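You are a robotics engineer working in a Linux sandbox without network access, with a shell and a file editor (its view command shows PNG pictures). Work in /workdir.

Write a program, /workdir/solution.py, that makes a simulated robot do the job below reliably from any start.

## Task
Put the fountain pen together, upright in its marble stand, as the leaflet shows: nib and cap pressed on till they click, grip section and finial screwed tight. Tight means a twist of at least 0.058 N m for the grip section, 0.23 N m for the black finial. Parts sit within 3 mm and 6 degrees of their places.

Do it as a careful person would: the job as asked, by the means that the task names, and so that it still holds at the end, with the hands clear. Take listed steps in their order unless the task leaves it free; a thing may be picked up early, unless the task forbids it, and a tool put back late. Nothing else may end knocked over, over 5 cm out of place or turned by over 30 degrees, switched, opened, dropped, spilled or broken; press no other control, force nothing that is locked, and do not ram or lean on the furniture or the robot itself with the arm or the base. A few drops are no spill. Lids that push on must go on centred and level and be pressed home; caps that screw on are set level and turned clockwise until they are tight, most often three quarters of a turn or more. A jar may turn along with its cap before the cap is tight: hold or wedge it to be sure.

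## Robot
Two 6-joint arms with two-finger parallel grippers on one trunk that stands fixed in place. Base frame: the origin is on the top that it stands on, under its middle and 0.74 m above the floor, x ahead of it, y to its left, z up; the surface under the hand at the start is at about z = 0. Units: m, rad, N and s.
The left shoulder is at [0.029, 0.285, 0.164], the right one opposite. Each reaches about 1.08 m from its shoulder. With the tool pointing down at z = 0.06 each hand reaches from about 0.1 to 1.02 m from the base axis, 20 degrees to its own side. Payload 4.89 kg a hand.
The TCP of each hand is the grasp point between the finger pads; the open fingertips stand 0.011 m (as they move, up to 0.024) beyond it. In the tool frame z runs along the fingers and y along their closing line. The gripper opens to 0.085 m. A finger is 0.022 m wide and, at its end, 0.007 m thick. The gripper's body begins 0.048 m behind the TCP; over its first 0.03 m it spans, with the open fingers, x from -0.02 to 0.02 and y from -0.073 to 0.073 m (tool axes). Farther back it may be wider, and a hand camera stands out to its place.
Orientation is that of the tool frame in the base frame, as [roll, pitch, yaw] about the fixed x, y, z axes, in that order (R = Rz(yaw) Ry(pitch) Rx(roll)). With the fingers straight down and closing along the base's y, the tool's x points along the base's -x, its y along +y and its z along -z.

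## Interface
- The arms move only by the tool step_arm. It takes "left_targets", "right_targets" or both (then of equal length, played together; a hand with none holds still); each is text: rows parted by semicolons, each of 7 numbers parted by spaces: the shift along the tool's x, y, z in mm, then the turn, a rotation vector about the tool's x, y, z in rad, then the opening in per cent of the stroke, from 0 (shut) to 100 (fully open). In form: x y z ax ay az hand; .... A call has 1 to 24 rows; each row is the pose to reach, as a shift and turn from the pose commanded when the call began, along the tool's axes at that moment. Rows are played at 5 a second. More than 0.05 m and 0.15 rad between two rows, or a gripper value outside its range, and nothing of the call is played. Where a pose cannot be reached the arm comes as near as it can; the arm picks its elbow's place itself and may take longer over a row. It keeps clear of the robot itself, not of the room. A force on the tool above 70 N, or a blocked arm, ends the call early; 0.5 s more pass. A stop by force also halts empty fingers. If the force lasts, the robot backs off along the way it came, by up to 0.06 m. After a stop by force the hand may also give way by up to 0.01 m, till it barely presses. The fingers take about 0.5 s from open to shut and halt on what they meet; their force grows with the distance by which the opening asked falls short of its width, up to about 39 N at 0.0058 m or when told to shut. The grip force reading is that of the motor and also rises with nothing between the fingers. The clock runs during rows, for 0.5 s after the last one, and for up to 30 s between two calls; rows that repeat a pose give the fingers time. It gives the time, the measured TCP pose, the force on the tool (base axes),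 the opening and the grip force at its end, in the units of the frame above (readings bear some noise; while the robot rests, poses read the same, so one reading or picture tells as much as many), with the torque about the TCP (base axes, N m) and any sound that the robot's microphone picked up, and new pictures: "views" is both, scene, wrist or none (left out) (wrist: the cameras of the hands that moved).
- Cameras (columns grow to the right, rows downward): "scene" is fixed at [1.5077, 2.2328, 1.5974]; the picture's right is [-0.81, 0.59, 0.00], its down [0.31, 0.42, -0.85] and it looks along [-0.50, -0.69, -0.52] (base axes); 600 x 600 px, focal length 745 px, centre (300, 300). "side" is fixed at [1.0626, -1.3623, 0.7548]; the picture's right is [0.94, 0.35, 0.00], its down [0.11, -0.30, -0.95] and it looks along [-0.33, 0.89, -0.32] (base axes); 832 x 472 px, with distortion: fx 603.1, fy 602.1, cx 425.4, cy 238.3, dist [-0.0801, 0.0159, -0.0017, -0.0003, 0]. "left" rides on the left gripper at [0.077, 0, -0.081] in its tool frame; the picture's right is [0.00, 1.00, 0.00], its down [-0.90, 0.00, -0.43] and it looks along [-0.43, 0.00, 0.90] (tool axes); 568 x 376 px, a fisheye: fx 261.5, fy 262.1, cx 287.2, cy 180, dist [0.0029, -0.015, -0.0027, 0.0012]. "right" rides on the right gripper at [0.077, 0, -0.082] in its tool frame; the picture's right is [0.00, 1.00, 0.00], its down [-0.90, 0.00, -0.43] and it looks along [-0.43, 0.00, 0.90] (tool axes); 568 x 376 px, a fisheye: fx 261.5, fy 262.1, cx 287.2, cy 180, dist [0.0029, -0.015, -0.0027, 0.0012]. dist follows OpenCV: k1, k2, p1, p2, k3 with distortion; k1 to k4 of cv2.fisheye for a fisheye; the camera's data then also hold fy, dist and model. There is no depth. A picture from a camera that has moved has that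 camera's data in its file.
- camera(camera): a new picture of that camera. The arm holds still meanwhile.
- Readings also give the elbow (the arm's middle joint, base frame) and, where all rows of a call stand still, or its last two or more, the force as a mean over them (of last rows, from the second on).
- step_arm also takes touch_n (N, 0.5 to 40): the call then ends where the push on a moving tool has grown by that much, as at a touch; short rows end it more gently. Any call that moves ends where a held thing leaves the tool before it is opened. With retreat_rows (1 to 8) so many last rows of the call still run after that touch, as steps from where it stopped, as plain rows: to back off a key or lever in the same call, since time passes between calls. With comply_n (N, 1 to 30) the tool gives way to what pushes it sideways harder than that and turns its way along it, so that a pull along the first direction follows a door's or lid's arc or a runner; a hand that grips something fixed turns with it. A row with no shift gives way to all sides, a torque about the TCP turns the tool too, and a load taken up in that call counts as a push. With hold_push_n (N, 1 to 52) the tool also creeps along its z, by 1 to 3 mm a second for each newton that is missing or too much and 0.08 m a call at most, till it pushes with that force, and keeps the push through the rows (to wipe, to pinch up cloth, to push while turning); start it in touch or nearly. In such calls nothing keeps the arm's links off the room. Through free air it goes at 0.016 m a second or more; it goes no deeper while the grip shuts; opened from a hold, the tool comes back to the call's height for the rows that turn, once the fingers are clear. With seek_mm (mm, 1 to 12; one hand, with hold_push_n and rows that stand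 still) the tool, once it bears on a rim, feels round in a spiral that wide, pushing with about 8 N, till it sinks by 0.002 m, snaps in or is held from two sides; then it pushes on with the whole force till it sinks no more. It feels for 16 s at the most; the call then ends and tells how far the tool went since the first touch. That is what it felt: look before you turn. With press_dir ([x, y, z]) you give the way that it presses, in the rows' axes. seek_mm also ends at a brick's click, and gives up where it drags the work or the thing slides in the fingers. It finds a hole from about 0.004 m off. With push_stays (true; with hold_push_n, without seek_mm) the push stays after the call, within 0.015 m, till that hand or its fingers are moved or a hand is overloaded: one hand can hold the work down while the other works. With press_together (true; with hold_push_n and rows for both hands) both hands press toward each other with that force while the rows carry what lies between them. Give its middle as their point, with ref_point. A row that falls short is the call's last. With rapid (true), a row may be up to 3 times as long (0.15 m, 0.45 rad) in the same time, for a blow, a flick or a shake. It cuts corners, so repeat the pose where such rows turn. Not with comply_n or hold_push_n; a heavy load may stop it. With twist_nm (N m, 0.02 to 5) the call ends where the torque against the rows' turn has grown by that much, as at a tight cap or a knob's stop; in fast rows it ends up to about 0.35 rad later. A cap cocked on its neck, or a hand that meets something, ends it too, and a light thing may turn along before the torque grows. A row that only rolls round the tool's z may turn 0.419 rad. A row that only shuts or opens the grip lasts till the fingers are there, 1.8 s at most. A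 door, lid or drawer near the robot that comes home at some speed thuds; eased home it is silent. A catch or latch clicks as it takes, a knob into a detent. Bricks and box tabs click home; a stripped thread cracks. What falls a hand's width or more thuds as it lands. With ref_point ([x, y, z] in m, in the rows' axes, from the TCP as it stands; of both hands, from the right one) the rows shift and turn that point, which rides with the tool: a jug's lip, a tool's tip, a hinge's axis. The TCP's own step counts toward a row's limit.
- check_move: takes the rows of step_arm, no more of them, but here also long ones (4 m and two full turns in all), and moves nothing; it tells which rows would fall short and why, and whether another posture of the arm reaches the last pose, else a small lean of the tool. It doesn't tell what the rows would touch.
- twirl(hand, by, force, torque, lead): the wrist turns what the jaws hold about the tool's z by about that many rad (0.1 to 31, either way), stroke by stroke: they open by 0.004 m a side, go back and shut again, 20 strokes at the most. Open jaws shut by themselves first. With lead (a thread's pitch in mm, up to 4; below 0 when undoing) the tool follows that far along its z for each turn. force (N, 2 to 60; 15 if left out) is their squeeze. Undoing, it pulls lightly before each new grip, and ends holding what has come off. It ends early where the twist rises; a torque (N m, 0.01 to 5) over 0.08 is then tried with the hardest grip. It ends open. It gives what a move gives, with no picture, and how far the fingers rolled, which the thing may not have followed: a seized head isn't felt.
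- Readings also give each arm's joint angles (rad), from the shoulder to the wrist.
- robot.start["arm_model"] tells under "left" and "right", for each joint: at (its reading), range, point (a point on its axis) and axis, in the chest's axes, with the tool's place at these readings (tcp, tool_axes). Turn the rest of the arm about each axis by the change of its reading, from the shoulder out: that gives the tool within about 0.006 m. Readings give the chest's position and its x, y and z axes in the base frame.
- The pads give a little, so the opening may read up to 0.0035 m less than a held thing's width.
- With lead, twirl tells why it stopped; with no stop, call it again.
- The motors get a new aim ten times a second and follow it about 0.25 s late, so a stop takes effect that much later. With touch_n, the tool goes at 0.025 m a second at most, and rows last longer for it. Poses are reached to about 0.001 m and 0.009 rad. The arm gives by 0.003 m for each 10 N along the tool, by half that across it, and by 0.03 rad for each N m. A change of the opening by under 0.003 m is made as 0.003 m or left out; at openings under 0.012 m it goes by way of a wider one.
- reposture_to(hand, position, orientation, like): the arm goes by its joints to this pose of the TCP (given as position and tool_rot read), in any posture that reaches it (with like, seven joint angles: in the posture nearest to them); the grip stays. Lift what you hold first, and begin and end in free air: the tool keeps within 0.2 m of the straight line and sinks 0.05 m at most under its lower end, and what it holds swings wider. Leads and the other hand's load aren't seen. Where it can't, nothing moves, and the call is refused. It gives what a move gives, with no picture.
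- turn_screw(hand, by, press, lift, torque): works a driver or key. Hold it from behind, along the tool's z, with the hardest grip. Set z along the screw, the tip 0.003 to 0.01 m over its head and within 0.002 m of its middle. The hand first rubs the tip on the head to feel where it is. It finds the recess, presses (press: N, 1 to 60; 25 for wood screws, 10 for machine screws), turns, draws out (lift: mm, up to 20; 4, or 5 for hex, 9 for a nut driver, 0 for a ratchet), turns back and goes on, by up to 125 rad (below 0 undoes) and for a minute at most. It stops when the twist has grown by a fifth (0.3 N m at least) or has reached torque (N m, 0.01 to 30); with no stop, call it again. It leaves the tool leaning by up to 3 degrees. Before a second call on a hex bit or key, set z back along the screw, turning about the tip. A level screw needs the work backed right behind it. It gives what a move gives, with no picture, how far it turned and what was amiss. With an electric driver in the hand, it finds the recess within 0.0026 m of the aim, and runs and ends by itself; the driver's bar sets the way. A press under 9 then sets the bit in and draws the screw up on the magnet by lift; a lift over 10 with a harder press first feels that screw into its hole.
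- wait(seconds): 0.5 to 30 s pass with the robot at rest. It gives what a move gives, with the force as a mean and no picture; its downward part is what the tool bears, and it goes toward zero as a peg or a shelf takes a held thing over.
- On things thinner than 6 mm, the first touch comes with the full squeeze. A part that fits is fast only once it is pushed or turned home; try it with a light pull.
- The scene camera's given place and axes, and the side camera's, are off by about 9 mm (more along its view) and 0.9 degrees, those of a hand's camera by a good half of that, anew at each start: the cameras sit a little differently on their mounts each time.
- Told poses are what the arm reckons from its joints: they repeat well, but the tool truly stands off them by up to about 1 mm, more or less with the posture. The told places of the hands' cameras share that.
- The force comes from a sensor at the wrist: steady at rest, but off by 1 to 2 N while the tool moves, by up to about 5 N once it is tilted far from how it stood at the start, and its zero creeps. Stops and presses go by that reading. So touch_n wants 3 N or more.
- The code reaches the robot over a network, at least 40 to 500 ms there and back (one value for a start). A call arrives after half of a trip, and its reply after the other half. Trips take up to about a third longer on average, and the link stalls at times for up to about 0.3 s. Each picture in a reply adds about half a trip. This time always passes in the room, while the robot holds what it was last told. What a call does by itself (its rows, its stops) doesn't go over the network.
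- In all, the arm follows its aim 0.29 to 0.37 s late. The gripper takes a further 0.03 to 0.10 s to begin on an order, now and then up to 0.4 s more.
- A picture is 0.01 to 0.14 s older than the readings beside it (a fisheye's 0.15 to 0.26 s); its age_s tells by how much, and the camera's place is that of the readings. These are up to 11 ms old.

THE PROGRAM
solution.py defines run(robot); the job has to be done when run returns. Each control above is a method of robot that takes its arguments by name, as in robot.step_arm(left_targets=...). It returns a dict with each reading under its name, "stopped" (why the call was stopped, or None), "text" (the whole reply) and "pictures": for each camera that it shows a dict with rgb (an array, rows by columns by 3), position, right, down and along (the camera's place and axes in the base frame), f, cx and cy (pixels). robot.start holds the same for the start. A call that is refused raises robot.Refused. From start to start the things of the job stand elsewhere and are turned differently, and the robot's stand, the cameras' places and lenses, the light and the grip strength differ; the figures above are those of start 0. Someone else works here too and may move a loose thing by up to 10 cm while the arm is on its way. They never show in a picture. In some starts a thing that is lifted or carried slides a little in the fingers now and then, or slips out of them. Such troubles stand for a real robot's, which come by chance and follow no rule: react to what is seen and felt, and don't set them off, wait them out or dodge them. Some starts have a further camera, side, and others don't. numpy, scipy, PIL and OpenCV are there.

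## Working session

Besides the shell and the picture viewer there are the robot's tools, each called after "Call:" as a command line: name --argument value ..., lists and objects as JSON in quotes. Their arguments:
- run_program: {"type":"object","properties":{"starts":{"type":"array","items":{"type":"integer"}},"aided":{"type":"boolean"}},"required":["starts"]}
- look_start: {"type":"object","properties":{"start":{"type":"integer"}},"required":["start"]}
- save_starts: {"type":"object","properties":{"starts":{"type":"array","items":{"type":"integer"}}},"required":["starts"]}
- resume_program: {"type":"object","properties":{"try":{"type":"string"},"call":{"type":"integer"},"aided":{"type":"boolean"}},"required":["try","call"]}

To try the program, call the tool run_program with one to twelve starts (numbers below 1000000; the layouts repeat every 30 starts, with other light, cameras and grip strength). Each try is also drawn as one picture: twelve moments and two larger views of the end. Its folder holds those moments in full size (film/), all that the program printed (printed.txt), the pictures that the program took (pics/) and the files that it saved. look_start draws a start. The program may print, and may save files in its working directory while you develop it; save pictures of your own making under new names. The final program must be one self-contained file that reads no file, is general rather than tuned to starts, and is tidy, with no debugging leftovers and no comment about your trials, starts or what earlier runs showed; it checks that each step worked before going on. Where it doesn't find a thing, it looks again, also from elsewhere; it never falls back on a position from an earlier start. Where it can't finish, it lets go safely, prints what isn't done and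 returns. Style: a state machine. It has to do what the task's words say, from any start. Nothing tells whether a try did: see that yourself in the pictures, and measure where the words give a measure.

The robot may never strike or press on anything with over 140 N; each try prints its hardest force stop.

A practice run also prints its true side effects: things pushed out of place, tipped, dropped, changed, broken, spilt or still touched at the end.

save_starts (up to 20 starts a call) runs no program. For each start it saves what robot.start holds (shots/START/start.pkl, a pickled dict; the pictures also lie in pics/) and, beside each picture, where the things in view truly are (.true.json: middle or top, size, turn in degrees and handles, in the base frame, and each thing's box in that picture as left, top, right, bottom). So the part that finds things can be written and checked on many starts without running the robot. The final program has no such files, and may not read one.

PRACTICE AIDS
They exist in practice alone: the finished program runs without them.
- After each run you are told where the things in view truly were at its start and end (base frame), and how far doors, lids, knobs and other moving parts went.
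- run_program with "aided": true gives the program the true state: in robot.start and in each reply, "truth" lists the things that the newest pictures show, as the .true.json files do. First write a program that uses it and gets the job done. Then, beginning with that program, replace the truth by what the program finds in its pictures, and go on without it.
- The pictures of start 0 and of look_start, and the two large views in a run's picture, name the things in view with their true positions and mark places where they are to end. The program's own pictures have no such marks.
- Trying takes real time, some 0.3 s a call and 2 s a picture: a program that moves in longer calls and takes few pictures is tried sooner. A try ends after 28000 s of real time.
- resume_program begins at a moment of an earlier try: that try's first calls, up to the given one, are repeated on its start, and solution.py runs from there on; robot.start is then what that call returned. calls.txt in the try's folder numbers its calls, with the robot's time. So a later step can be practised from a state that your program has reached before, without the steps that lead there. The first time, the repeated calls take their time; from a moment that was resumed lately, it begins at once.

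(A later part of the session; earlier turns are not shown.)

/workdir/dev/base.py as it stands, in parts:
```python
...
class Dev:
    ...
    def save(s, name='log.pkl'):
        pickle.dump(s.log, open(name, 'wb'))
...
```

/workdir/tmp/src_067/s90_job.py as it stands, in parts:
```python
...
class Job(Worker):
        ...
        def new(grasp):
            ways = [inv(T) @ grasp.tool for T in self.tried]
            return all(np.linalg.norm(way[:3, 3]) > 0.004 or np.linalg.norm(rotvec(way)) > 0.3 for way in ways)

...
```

View /workdir/runs/067_start197/film.png

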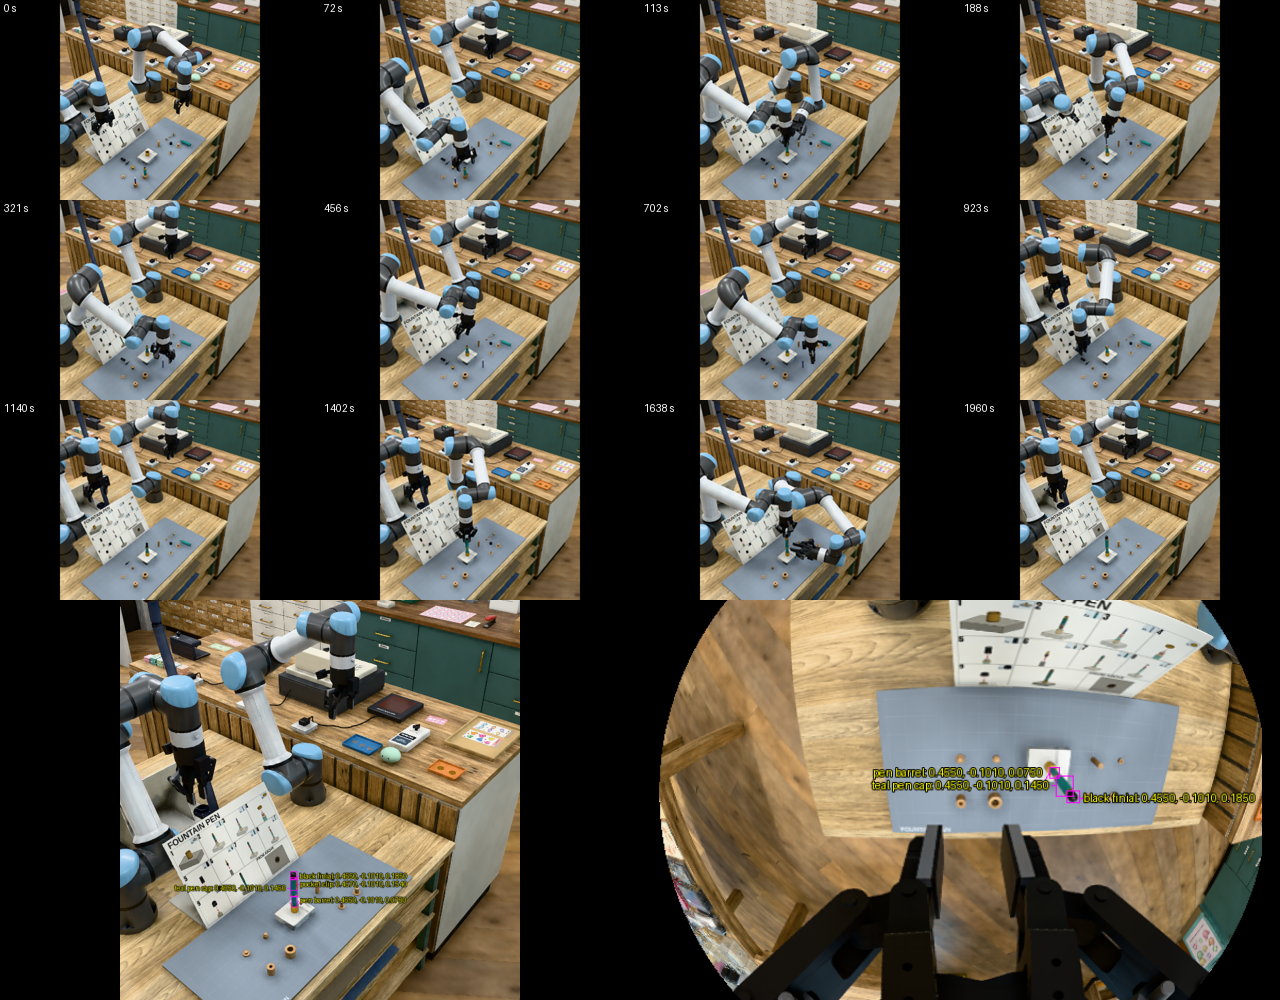

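```bash
cd /workdir; python - <<'E'
from PIL import Image, ImageDraw
import glob
ns='084 094 095 098 099 110 114 118 121 286 289 294'.split()
W=Image.new('RGB',(568*3,376*4))
for i,n in enumerate(ns):
    im=Image.open(glob.glob(f'runs/067_start197/pics/{n}_*.png')[0]).convert('RGB'); ImageDraw.Draw(im).text((5,5),n,fill=(255,255,0)); W.paste(im,(i%3*568,i//3*376))
W.save('tmp/o.png')
E
cat src/s70_find.py
```

```text
# ---------------------------------------------------------------------------
# Finding the board and the parts in pictures
# ---------------------------------------------------------------------------

VIEW_SIGMA = [0.0004] * 3 + [0.001] * 3
AROUND = np.array([EX, -EX, EY, -EY])
RING = np.array([[x, y, 0] for x in (-1, 0, 1) for y in (-1, 0, 1) if x or y])
PEG_MIDDLES = np.array([apply(T, shape.middle) for shape, T in PEGS])
# Points by whose colours the stand and the board are found.
STAND_MARKS = [(RING * [0.03, 0.04, 0] + 0.022 * EZ, WHITE), (np.outer([0.034, 0.042, 0.05], EZ), GOLD),
               (RING * [0.065, 0.075, 0], MAT)]
PEG_MARKS = [(PEG_MIDDLES, WOOD), (PEG_MIDDLES * [1, 1, 0] - 0.035 * EX, MAT)]
# The finial is nearly a ball: its colour doesn't tell how it lies, so its edges are tried in all these ways.
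TUMBLES = [turn(EZ, azimuth) @ turn(EY, tilt) for tilt, step in ((0, 360), (20, 90), (90, 30), (120, 45), (150, 60), (180, 360))
           for azimuth in range(0, 360, step)]


def mat_points(board):
    return apply(board, grid(np.arange(-0.15, 0.18, 0.01), np.arange(-0.35, 0.36, 0.01), [0.0]))


class Search:
    """Scores poses of a body by the colours in some pictures, leaving out what other bodies hide."""

    def __init__(self, views, hiding=()):
        self.views = views
        self.depths = [view.clear_depth(view.hands() + list(hiding)) for view in views]

    def pixels(self, index, points, alone=False):
        """Rows and columns of some points in a picture, and which show there (alone: with no other body behind)."""
        view = self.views[index]
        column, row = np.moveaxis(np.clip(view.project(points) + 0.5, 0, view.size - 1).astype(int), -1, 0)
        needed = FAR if alone else np.linalg.norm(points - view.T[:3, 3], axis=-1)
        return row, column, self.depths[index][row, column] >= needed

    def best_views(self, part, T):
        """The indices of the three nearest pictures that show enough of a part."""
        points = apply(T, part.skin[::7])
        distances = [np.linalg.norm(view.T[:3, 3] - part.middle(T)) for view in self.views]
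        return [index for index in np.argsort(distances) if self.pixels(index, points)[2].mean() > 0.4][:3]

    def colour(self, index, part, T):
        """How well a picture has a part's colours where it should show it."""
        view = self.views[index]
        points, materials = surface(part.shape, T, view.T[:3, 3])
        row, column, shows = self.pixels(index, apply(T, points))
        return view.maps[materials, row, column][shows].sum() / (shows.sum() + 1)

    def shares(self, poses, points, materials, surround=0.0):
        """For each pose, how well some points look like their materials (more than their surroundings do)."""
        world = points @ poses[:, :3, :3].transpose(0, 2, 1) + poses[:, None, :3, 3]
        like, shown = [], []
        for index, view in enumerate(self.views):
            row, column, shows = self.pixels(index, world, alone=True)
            like.append(view.maps[materials, row, column] - surround * view.broad[materials, row // 4, column // 4])
            shown.append(shows)
        like, shown = np.array(like), np.array(shown)
        return (like * shown).sum((0, 2)) / (shown.sum((0, 2)) + 0.1) * np.minimum(shown.any(0).mean(1) + 0.4, 1)


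def find_marks(views, marks, yaws):
    """The pose, on the mat's level, in which some (points, material) marks look most like their materials; or None."""
    search = Search(views)

    def best(xs, ys, yaws):
        poses = np.array([turn(EZ, yaw) for yaw in yaws])[None].repeat(len(xs) * len(ys), 0)
        poses[:, :, :3, 3] = grid(xs, ys, [MAT_TOP])[:, None]
        poses = poses.reshape(-1, 4, 4)
        merit = np.prod([search.shares(poses, *group) + 0.05 for group in marks], axis=0)
        return poses[merit.argmax()], merit.max()

    rough = best(np.arange(0.3, 0.8, 0.006), np.arange(-0.35, 0.35, 0.006), sorted(yaws, key=abs))[0]
    near = np.arange(-0.012, 0.0121, 0.002)
    T, merit = best(rough[0, 3] + near, rough[1, 3] + near, spin_of(rough) + np.array(sorted(range(-12, 13), key=abs)))
    return T if merit > 0.47 ** len(marks) else None


def calibrate(rig, scene, views):
    """Fit the board's pose, how the cameras sit on the hands, and how far the hands stand off their told poses."""
    sigma = [0.01, 0.01, 0.02] + ([0.001, 0.001, 0.0004] + [0.005] * 3 + [0.01] * 3) * 2 + VIEW_SIGMA * len(views)

    def unpack(x):
        by_hand = dict(zip(HANDS, x[3:21].reshape(2, 9)))
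        return (scene.board @ planar(*x[:3]), {hand: by_hand[hand][:3] for hand in HANDS},
                {hand: rig.mount[hand] @ nudge(by_hand[hand][3:]) for hand in HANDS})

    def model(x):
        board, offset, mount = unpack(x)
        fixtures = [(shape, board @ T) for shape, T in PEGS + STAND]
        rest = [(SHEET, board)] + [(part.shape, board @ part.holder) for part in PARTS if part.holder is not None]
        out = []
        for view, error in zip(views, x[21:].reshape(-1, 6)):
            tool = shifted(view.tools[view.hand], offset[view.hand]) @ nudge(error)
            out.append((tool @ mount[view.hand], [(hand_shape(view.widths[view.hand]), tool)] + fixtures, rest))
        return out

    fit = Fit(views, model, sigma, spans=(14, 12, 10, 8, 6, 4, 3, 2, 2))
    for view, (camera, fitted, _) in zip(views, model(fit.x)):
        view.T, view.tools[view.hand] = camera, fitted[0][1]
    scene.board, offset, rig.mount = unpack(fit.x)
    scene.site = scene.stand = scene.board
    rig.offset = {hand: rig.offset[hand] + offset[hand] for hand in HANDS}
    return fit


def track(T, bodies, rest, views, doubt=1.0):
    """The pose of some bodies on the level, followed where pictures show them a little elsewhere; None if far off."""
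    def model(x):
        carried = [(shape, T @ planar(*x[:3]) @ inv(T) @ place) for shape, place in bodies]
        return [(view.T @ nudge(error), carried, rest + view.hands()) for view, error in zip(views, x[3:].reshape(-1, 6))]

    fit = Fit(views, model, [0.004, 0.004, 0.01 * doubt] + VIEW_SIGMA * len(views), spans=(10, 7, 5, 3, 2))
    share, count = fit.support()
    if share > 0.5 and count > 130 / np.sqrt(doubt) and np.linalg.norm(fit.x[:3] * [1, 1, 0.2]) > 0.002:
        return T @ planar(*fit.x[:3])
    return T if share > 0.3 or len(fit.owner) < 120 else None


def follow(scene, views, doubt=1.0):
    """Check the poses of the board and the stand against some pictures."""
    board = track(scene.board, scene.pegs(), scene.on_stand() + scene.lying_about() + [(SHEET, scene.board)], views, doubt)
    if board is None:
        raise Moved("the board is not where it was")
    scene.move_board(board)
    stand = track(scene.stand, scene.on_stand(), scene.pegs() + scene.lying_about() + [(SHEET, board)], views, doubt)
    if stand is None:
        raise Moved("the stand is not where it was")
    scene.stand = stand


def surface(shape, T, eye):
    """Points on a shape as an eye sees it, and their materials."""
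    eye = apply(inv(T), eye)
    line = np.linspace(-shape.reach, shape.reach, 60)
    rays = unit(shape.middle + grid(line, line, [0.0]) @ axes(shape.middle - eye, [0.3, 0.5, 0.8]).T - eye)
    depth, material = shape.cast(eye, rays)
    hit = np.flatnonzero(np.isfinite(depth))
    weight = np.bincount(material[hit])[material[hit]] ** -0.5
    chosen = np.random.default_rng(0).choice(hit, 64, p=weight / weight.sum())
    return eye + rays[chosen] * depth[chosen, None], material[chosen]


def ground(board, points):
    """The height of what lies under some points: the marble, the mat or the top."""
    local = apply(inv(board), points)[..., :2]
    on = [((local > shape.bounds[0, :2]) & (local < shape.bounds[1, :2])).all(-1) for shape in (MARBLE, SHEET)]
    return np.select(on, [MAT_TOP + MARBLE.bounds[1, 2], MAT_TOP], 0.0)


def sunk(part, T, board):
    """How deep a part in some pose would reach into what lies under it."""
    points = apply(T, part.balls[:, :3])
    inset = [ground(board, points + by) for by in 3 * MM * AROUND]
    return (np.min(inset, axis=0) - points[:, 2]).max()


def guesses(part, search, board):
    """(merit, pose) for the ways in which a part may lie where the pictures show its colour."""
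    found = []
    for rest in [*part.rests, *part.slants]:
        points, materials = surface(part.shape, rest, EZ)
        colour = np.bincount(materials).argmax()
        own = apply(rest, points[materials == colour])
        anchor = own[np.linalg.norm(own - own.mean(0), axis=1).argmin()]
        spots = []
        for view, depth in zip(search.views, search.depths):
            rays = view.rays(np.argwhere((view.maps[colour] > 0.6) & (depth >= FAR))[:, ::-1].astype(float))
            rays = rays[rays[:, 2] < -0.45]
            for level in (0.0, MAT_TOP, MAT_TOP + MARBLE.bounds[1, 2]):
                hits = view.T[:3, 3] + rays * ((level + anchor[2] - view.T[2, 3]) / rays[:, 2:])
                hits[:, 2] = level
                local = np.abs(apply(inv(board), hits)[:, :2] - [0.01, 0])
                borne = np.abs([ground(board, hits + by) - level for by in 0.012 * AROUND]).min(0) < MM
                spots.append(hits[borne & (local < [0.2, 0.5]).all(1)])
        spots = np.vstack(spots)
        spots = spots[np.unique((spots[:, :2] // 0.0025) @ [1, 1000], return_index=True)[1]]
        if not len(spots):
            continue
        at_spots = np.tile(pose(anchor[2] * EZ), (len(spots), 1, 1))
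        at_spots[:, :3, 3] += spots
        spots = spots[np.argsort(-search.shares(at_spots, MM * AROUND, colour, 1.0))[:300]]
        yaws = [0] if abs(rest[2, 2]) > 0.99 and not part.front else np.arange(0, 360, 10)
        poses = np.array([turn(EZ, yaw) @ shifted(rest, -anchor * [1, 1, 0]) for yaw in yaws])[None].repeat(len(spots), 0)
        poses[:, :, :3, 3] += spots[:, None]
        rough = search.shares(poses.reshape(-1, 4, 4), points[:16], materials[:16], 1.0).reshape(len(spots), -1)
        poses = poses[np.arange(len(spots))[:, None], np.argsort(-rough)[:, :3]].reshape(-1, 4, 4)
        found += zip(search.shares(poses, points, materials, 1.0), poses)
    return sorted(found, key=lambda guess: -guess[0])


def apart(part, A, B):
    return np.linalg.norm(part.middle(A) - part.middle(B))


def alike(part, A, B):
    """Whether two poses of a part are near enough to lead to the same fit."""
    turned_alike = angle(A[:3, 2], B[:3, 2]) < 30 and not (part.front and angle(A[:3, 0], B[:3, 0]) > 50)
    return turned_alike and apart(part, A, B) < 0.007


def levelled(part, T):
    """A pose tipped about the part's middle into the nearest of its rests."""
    up, ups = T[2, :3], [rest[2, :3] for rest in part.rests]
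    if not part.front:
        ups = [np.hypot(*u[:2]) * heading(azimuth_of(up)) + u[2] * EZ for u in ups]
    nearest = max(ups, key=lambda u: u @ up)
    axis = np.cross(nearest, up)
    return T @ about(part.shape.middle, [0, 0, 0, *axis / (np.linalg.norm(axis) + 1e-12) * np.radians(angle(nearest, up))])


def grounded(part, T, board):
    return shifted(T, sunk(part, T, board) * EZ)


def settled(part, T, board):
    """A fitted pose, put exactly into a rest if it is near enough to one."""
    rest = grounded(part, levelled(part, T), board)
    near = angle(rest[:3, 2], T[:3, 2]) < 5 and angle(rest[:3, 0], T[:3, 0]) < 18 and apart(part, rest, T) < 0.002
    return rest if near else T


def refine(part, T, views, others, level=False):
    """Fit a loose part's pose, or only slide it on the level; the last picture counts as exact."""
    middle = part.middle(T)
    sigma = [0.003, 0.003, 1e-6, 1e-6, 1e-6, 0.1, 1e-6] if level else [0.003, 0.003, 0.001, 0.08, 0.08, 0.15, 0.3]
    sigma[6] = sigma[6] if part.front else 1e-6
    rests = [others + view.hands() for view in views]

    def placed_by(x):
        return about(middle, x[:6]) @ T @ pose(R=rot(x[6] * EZ))

    def model(x):
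        body, errors = [(part.shape, placed_by(x))], np.append(x[7:], [0, 0, 0]).reshape(-1, 3)
        return [(shifted(view.T, error), body, rest) for view, error, rest in zip(views, errors, rests)]

    fit = Fit(views, model, sigma + [0.0004] * 3 * (len(views) - 1), spans=(5, 3.5, 2.5, 2, 2))
    return placed_by(fit.x), fit


def sightings(part, search, board, fixed):
    """(merit, pose) of the places where the pictures may show a loose part, among bodies known for sure."""
    starts, solids = [], Solids.of(fixed)
    for merit, T in guesses(part, search, board):
        if merit < 0.15 or len(starts) == 16:
            break
        near = [other for other in starts if apart(part, T, other) < 0.035]
        if len(near) < 6 and not any(alike(part, T, other) for other in near):
            starts.append(T)

    def judge(start, at_home=False):
        views = search.best_views(part, start)
        if not views:
            return 0.0, start
        T, fit = refine(part, start, [search.views[i] for i in views[::-1]], fixed + [(SHEET, board)], level=at_home)
        share, count = fit.support()
        colour = np.mean(sorted(search.colour(i, part, T) for i in views)[-2:])
        depth, room = sunk(part, T, board), solids.room(placed(T, part.balls))
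        likely = 1.3 if at_home else ramp(depth, -0.02, -0.004) * ramp(depth, 0.007, 0.003) * ramp(room, -0.005, -0.002)
        return share * min(count / 25, 1) * (0.3 + 0.7 * colour) * likely, T

    found = sorted(map(judge, starts), key=lambda sighting: -sighting[0])
    if part is GRIP:
        found += [judge(part.end_for_end(T)) for _, T in found[:2]]
    if part is FINIAL and found and 0.3 < found[0][0] < 0.8:
        found += [judge(pose(part.middle(found[0][1])) @ way @ pose(-part.shape.middle)) for way in TUMBLES]
    return found if part.holder is None else [judge(board @ part.holder, at_home=True)] + found


def locate(scene, views, parts):
    """For each of some loose parts that the pictures may show: (merit, pose).  No two get the same thing."""
    fixed = scene.bodies(without=parts)
    search = Search(views, [body for body in fixed if body[0] is not MARBLE])
    found = [(merit, part, T) for part in parts for merit, T in sightings(part, search, scene.board, fixed)]
    seen = {}
    for merit, part, T in sorted(found, key=lambda sighting: -sighting[0]):
        taken = [Solids.of([(other.shape, place)]).distances(apply(T, part.skin)).min(0) < MM
                 for other, (_, place) in seen.items()]
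        if part not in seen and all(inside.mean() < 0.15 for inside in taken):
            seen[part] = merit, settled(part, T, scene.board)
    return seen
```

View /workdir/tmp/o.png

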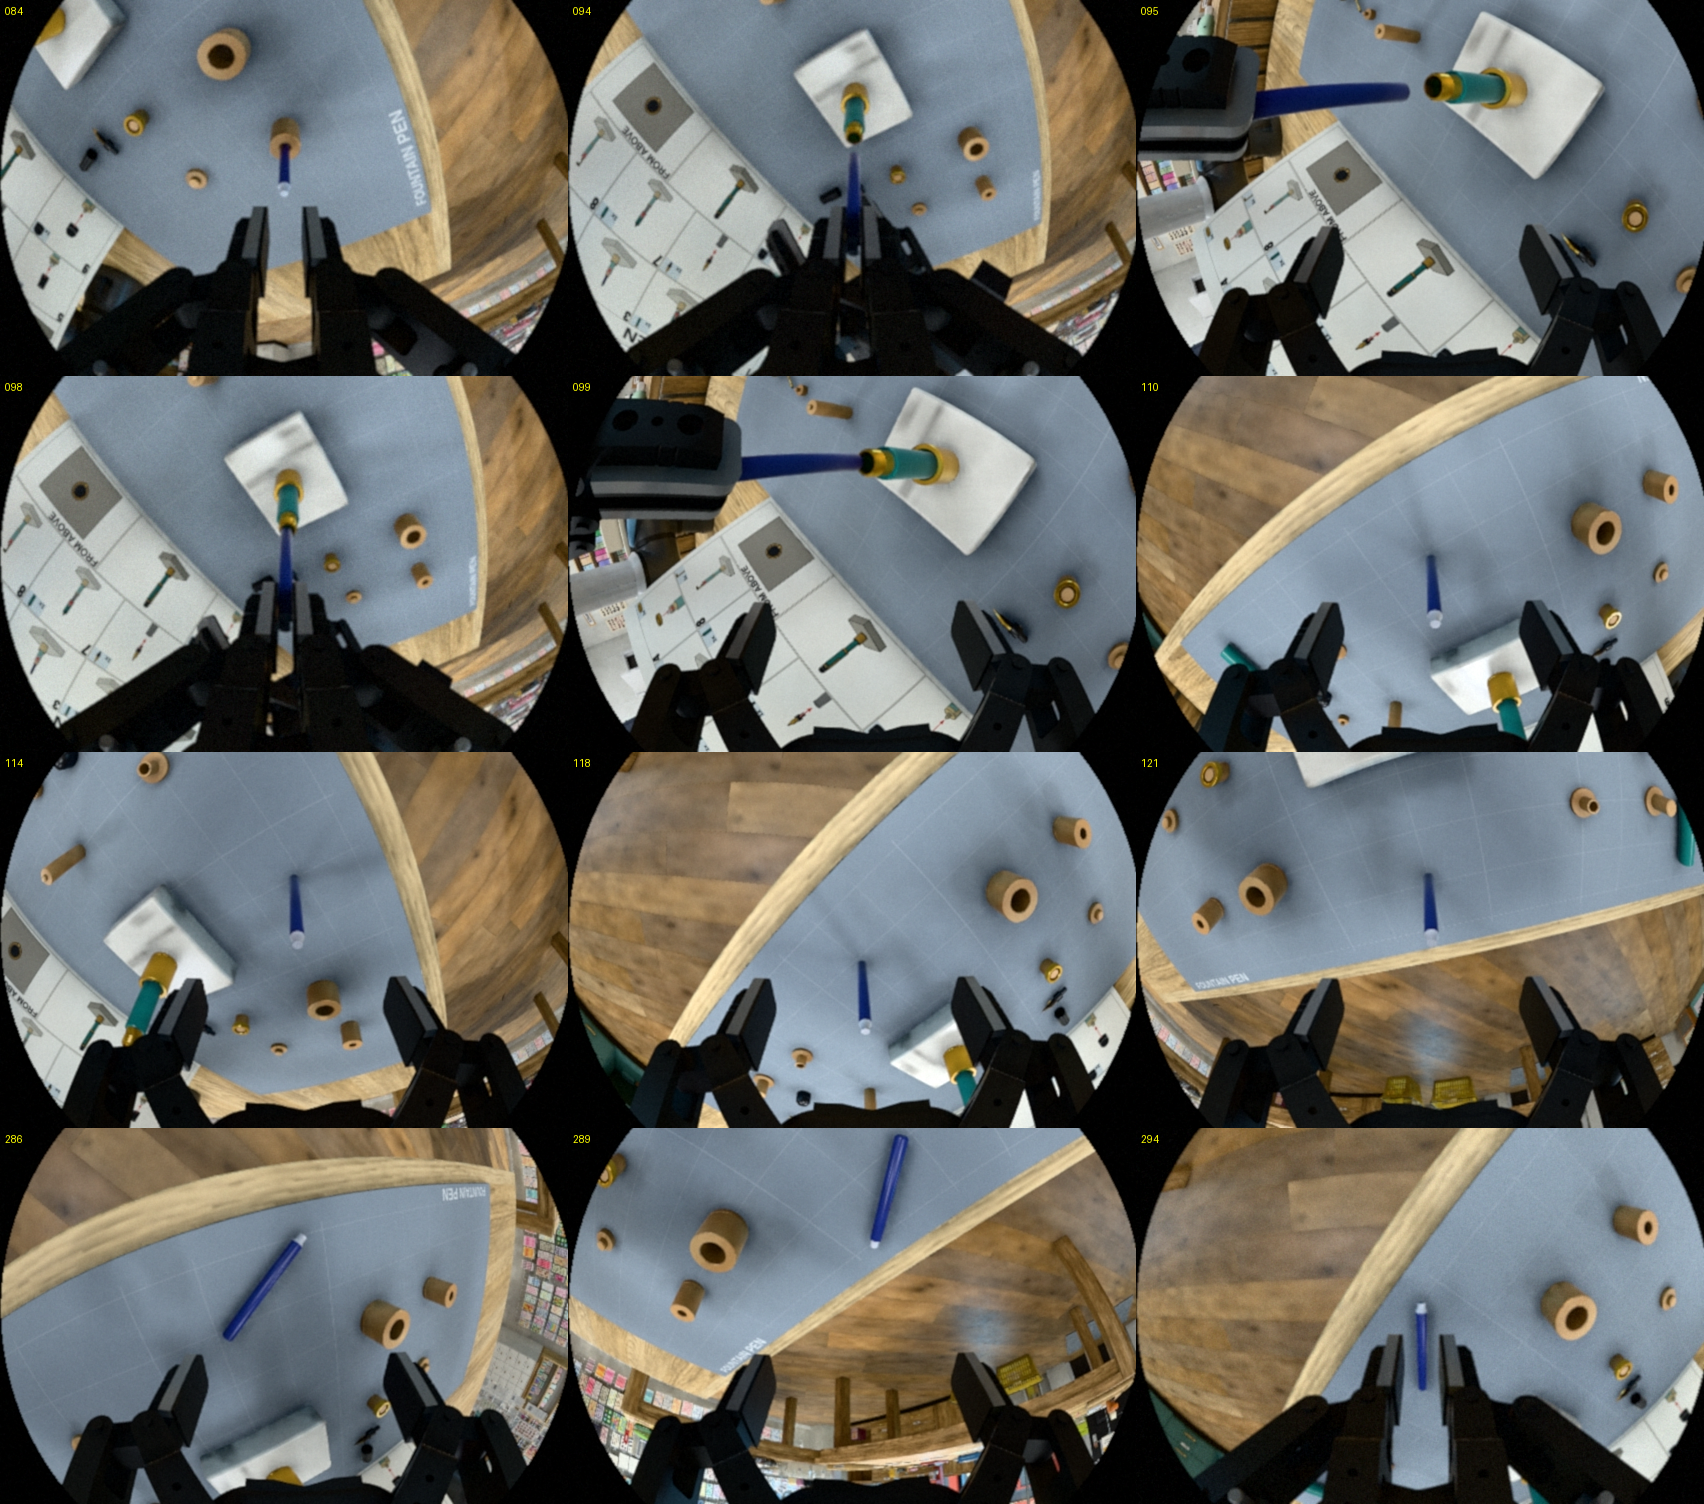

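```bash
cd /workdir; cmp solution.py tmp/solution_067.py && echo same; wc -l solution.py src/*.py; ls dev
```

```text
same
  2441 solution.py
   125 src/s00_head.py
   143 src/s10_shape.py
   148 src/s20_things.py
   232 src/s30_view.py
   146 src/s40_arm.py
   111 src/s50_rig.py
   171 src/s60_plan.py
   282 src/s70_find.py
    63 src/s75_pen.py
   326 src/s80_grasp.py
   224 src/s85_work.py
   470 src/s90_job.py
  4882 total
__pycache__
a1.py
base.py
build.py
c1.py
c10.py
c11.py
c12.py
c13.py
c14.py
c15.py
c2.py
c3.py
c4.py
c5.py
c6.py
c7.py
c8.py
c9.py
drv.py
dry.py
e1.py
ed.py
exp.py
f1.py
g1.py
g2.py
g3.py
g4.py
g5.py
g6.py
g7.py
g8.py
g9.py
h1.py
h2.py
h3.py
h4.py
h5.py
h6.py
job.py
jolt.py
kin.py
ld.py
lg.sh
lib.py
mk.py
mon.sh
moved.py
n1.py
n2.py
off.py
p1.py
p10.py
p11.py
p12.py
p2.py
p3.py
p4.py
p5.py
p6.py
p7.py
p8.py
p9.py
q1.py
q2.py
q3.py
q4.py
q5.py
q6.py
q7.py
r1.py
r2.py
r3.py
r4.py
r5.py
r6.py
r7.py
r8.py
r9.py
rel.py
runsim.sh
s1.py
s2.py
s3.py
s4.py
s5.py
s6.py
sim.py
spinerr.py
supp.py
sv.py
t1.py
t2.py
t3.py
t9.py
tl.py
v1.py
v2.py
v3.py
v4.py
v5.py
v6.py
v7.py
vdev.py
view.py
x1.py
x2.py
x3.py
yaws.py
yw2.py
```

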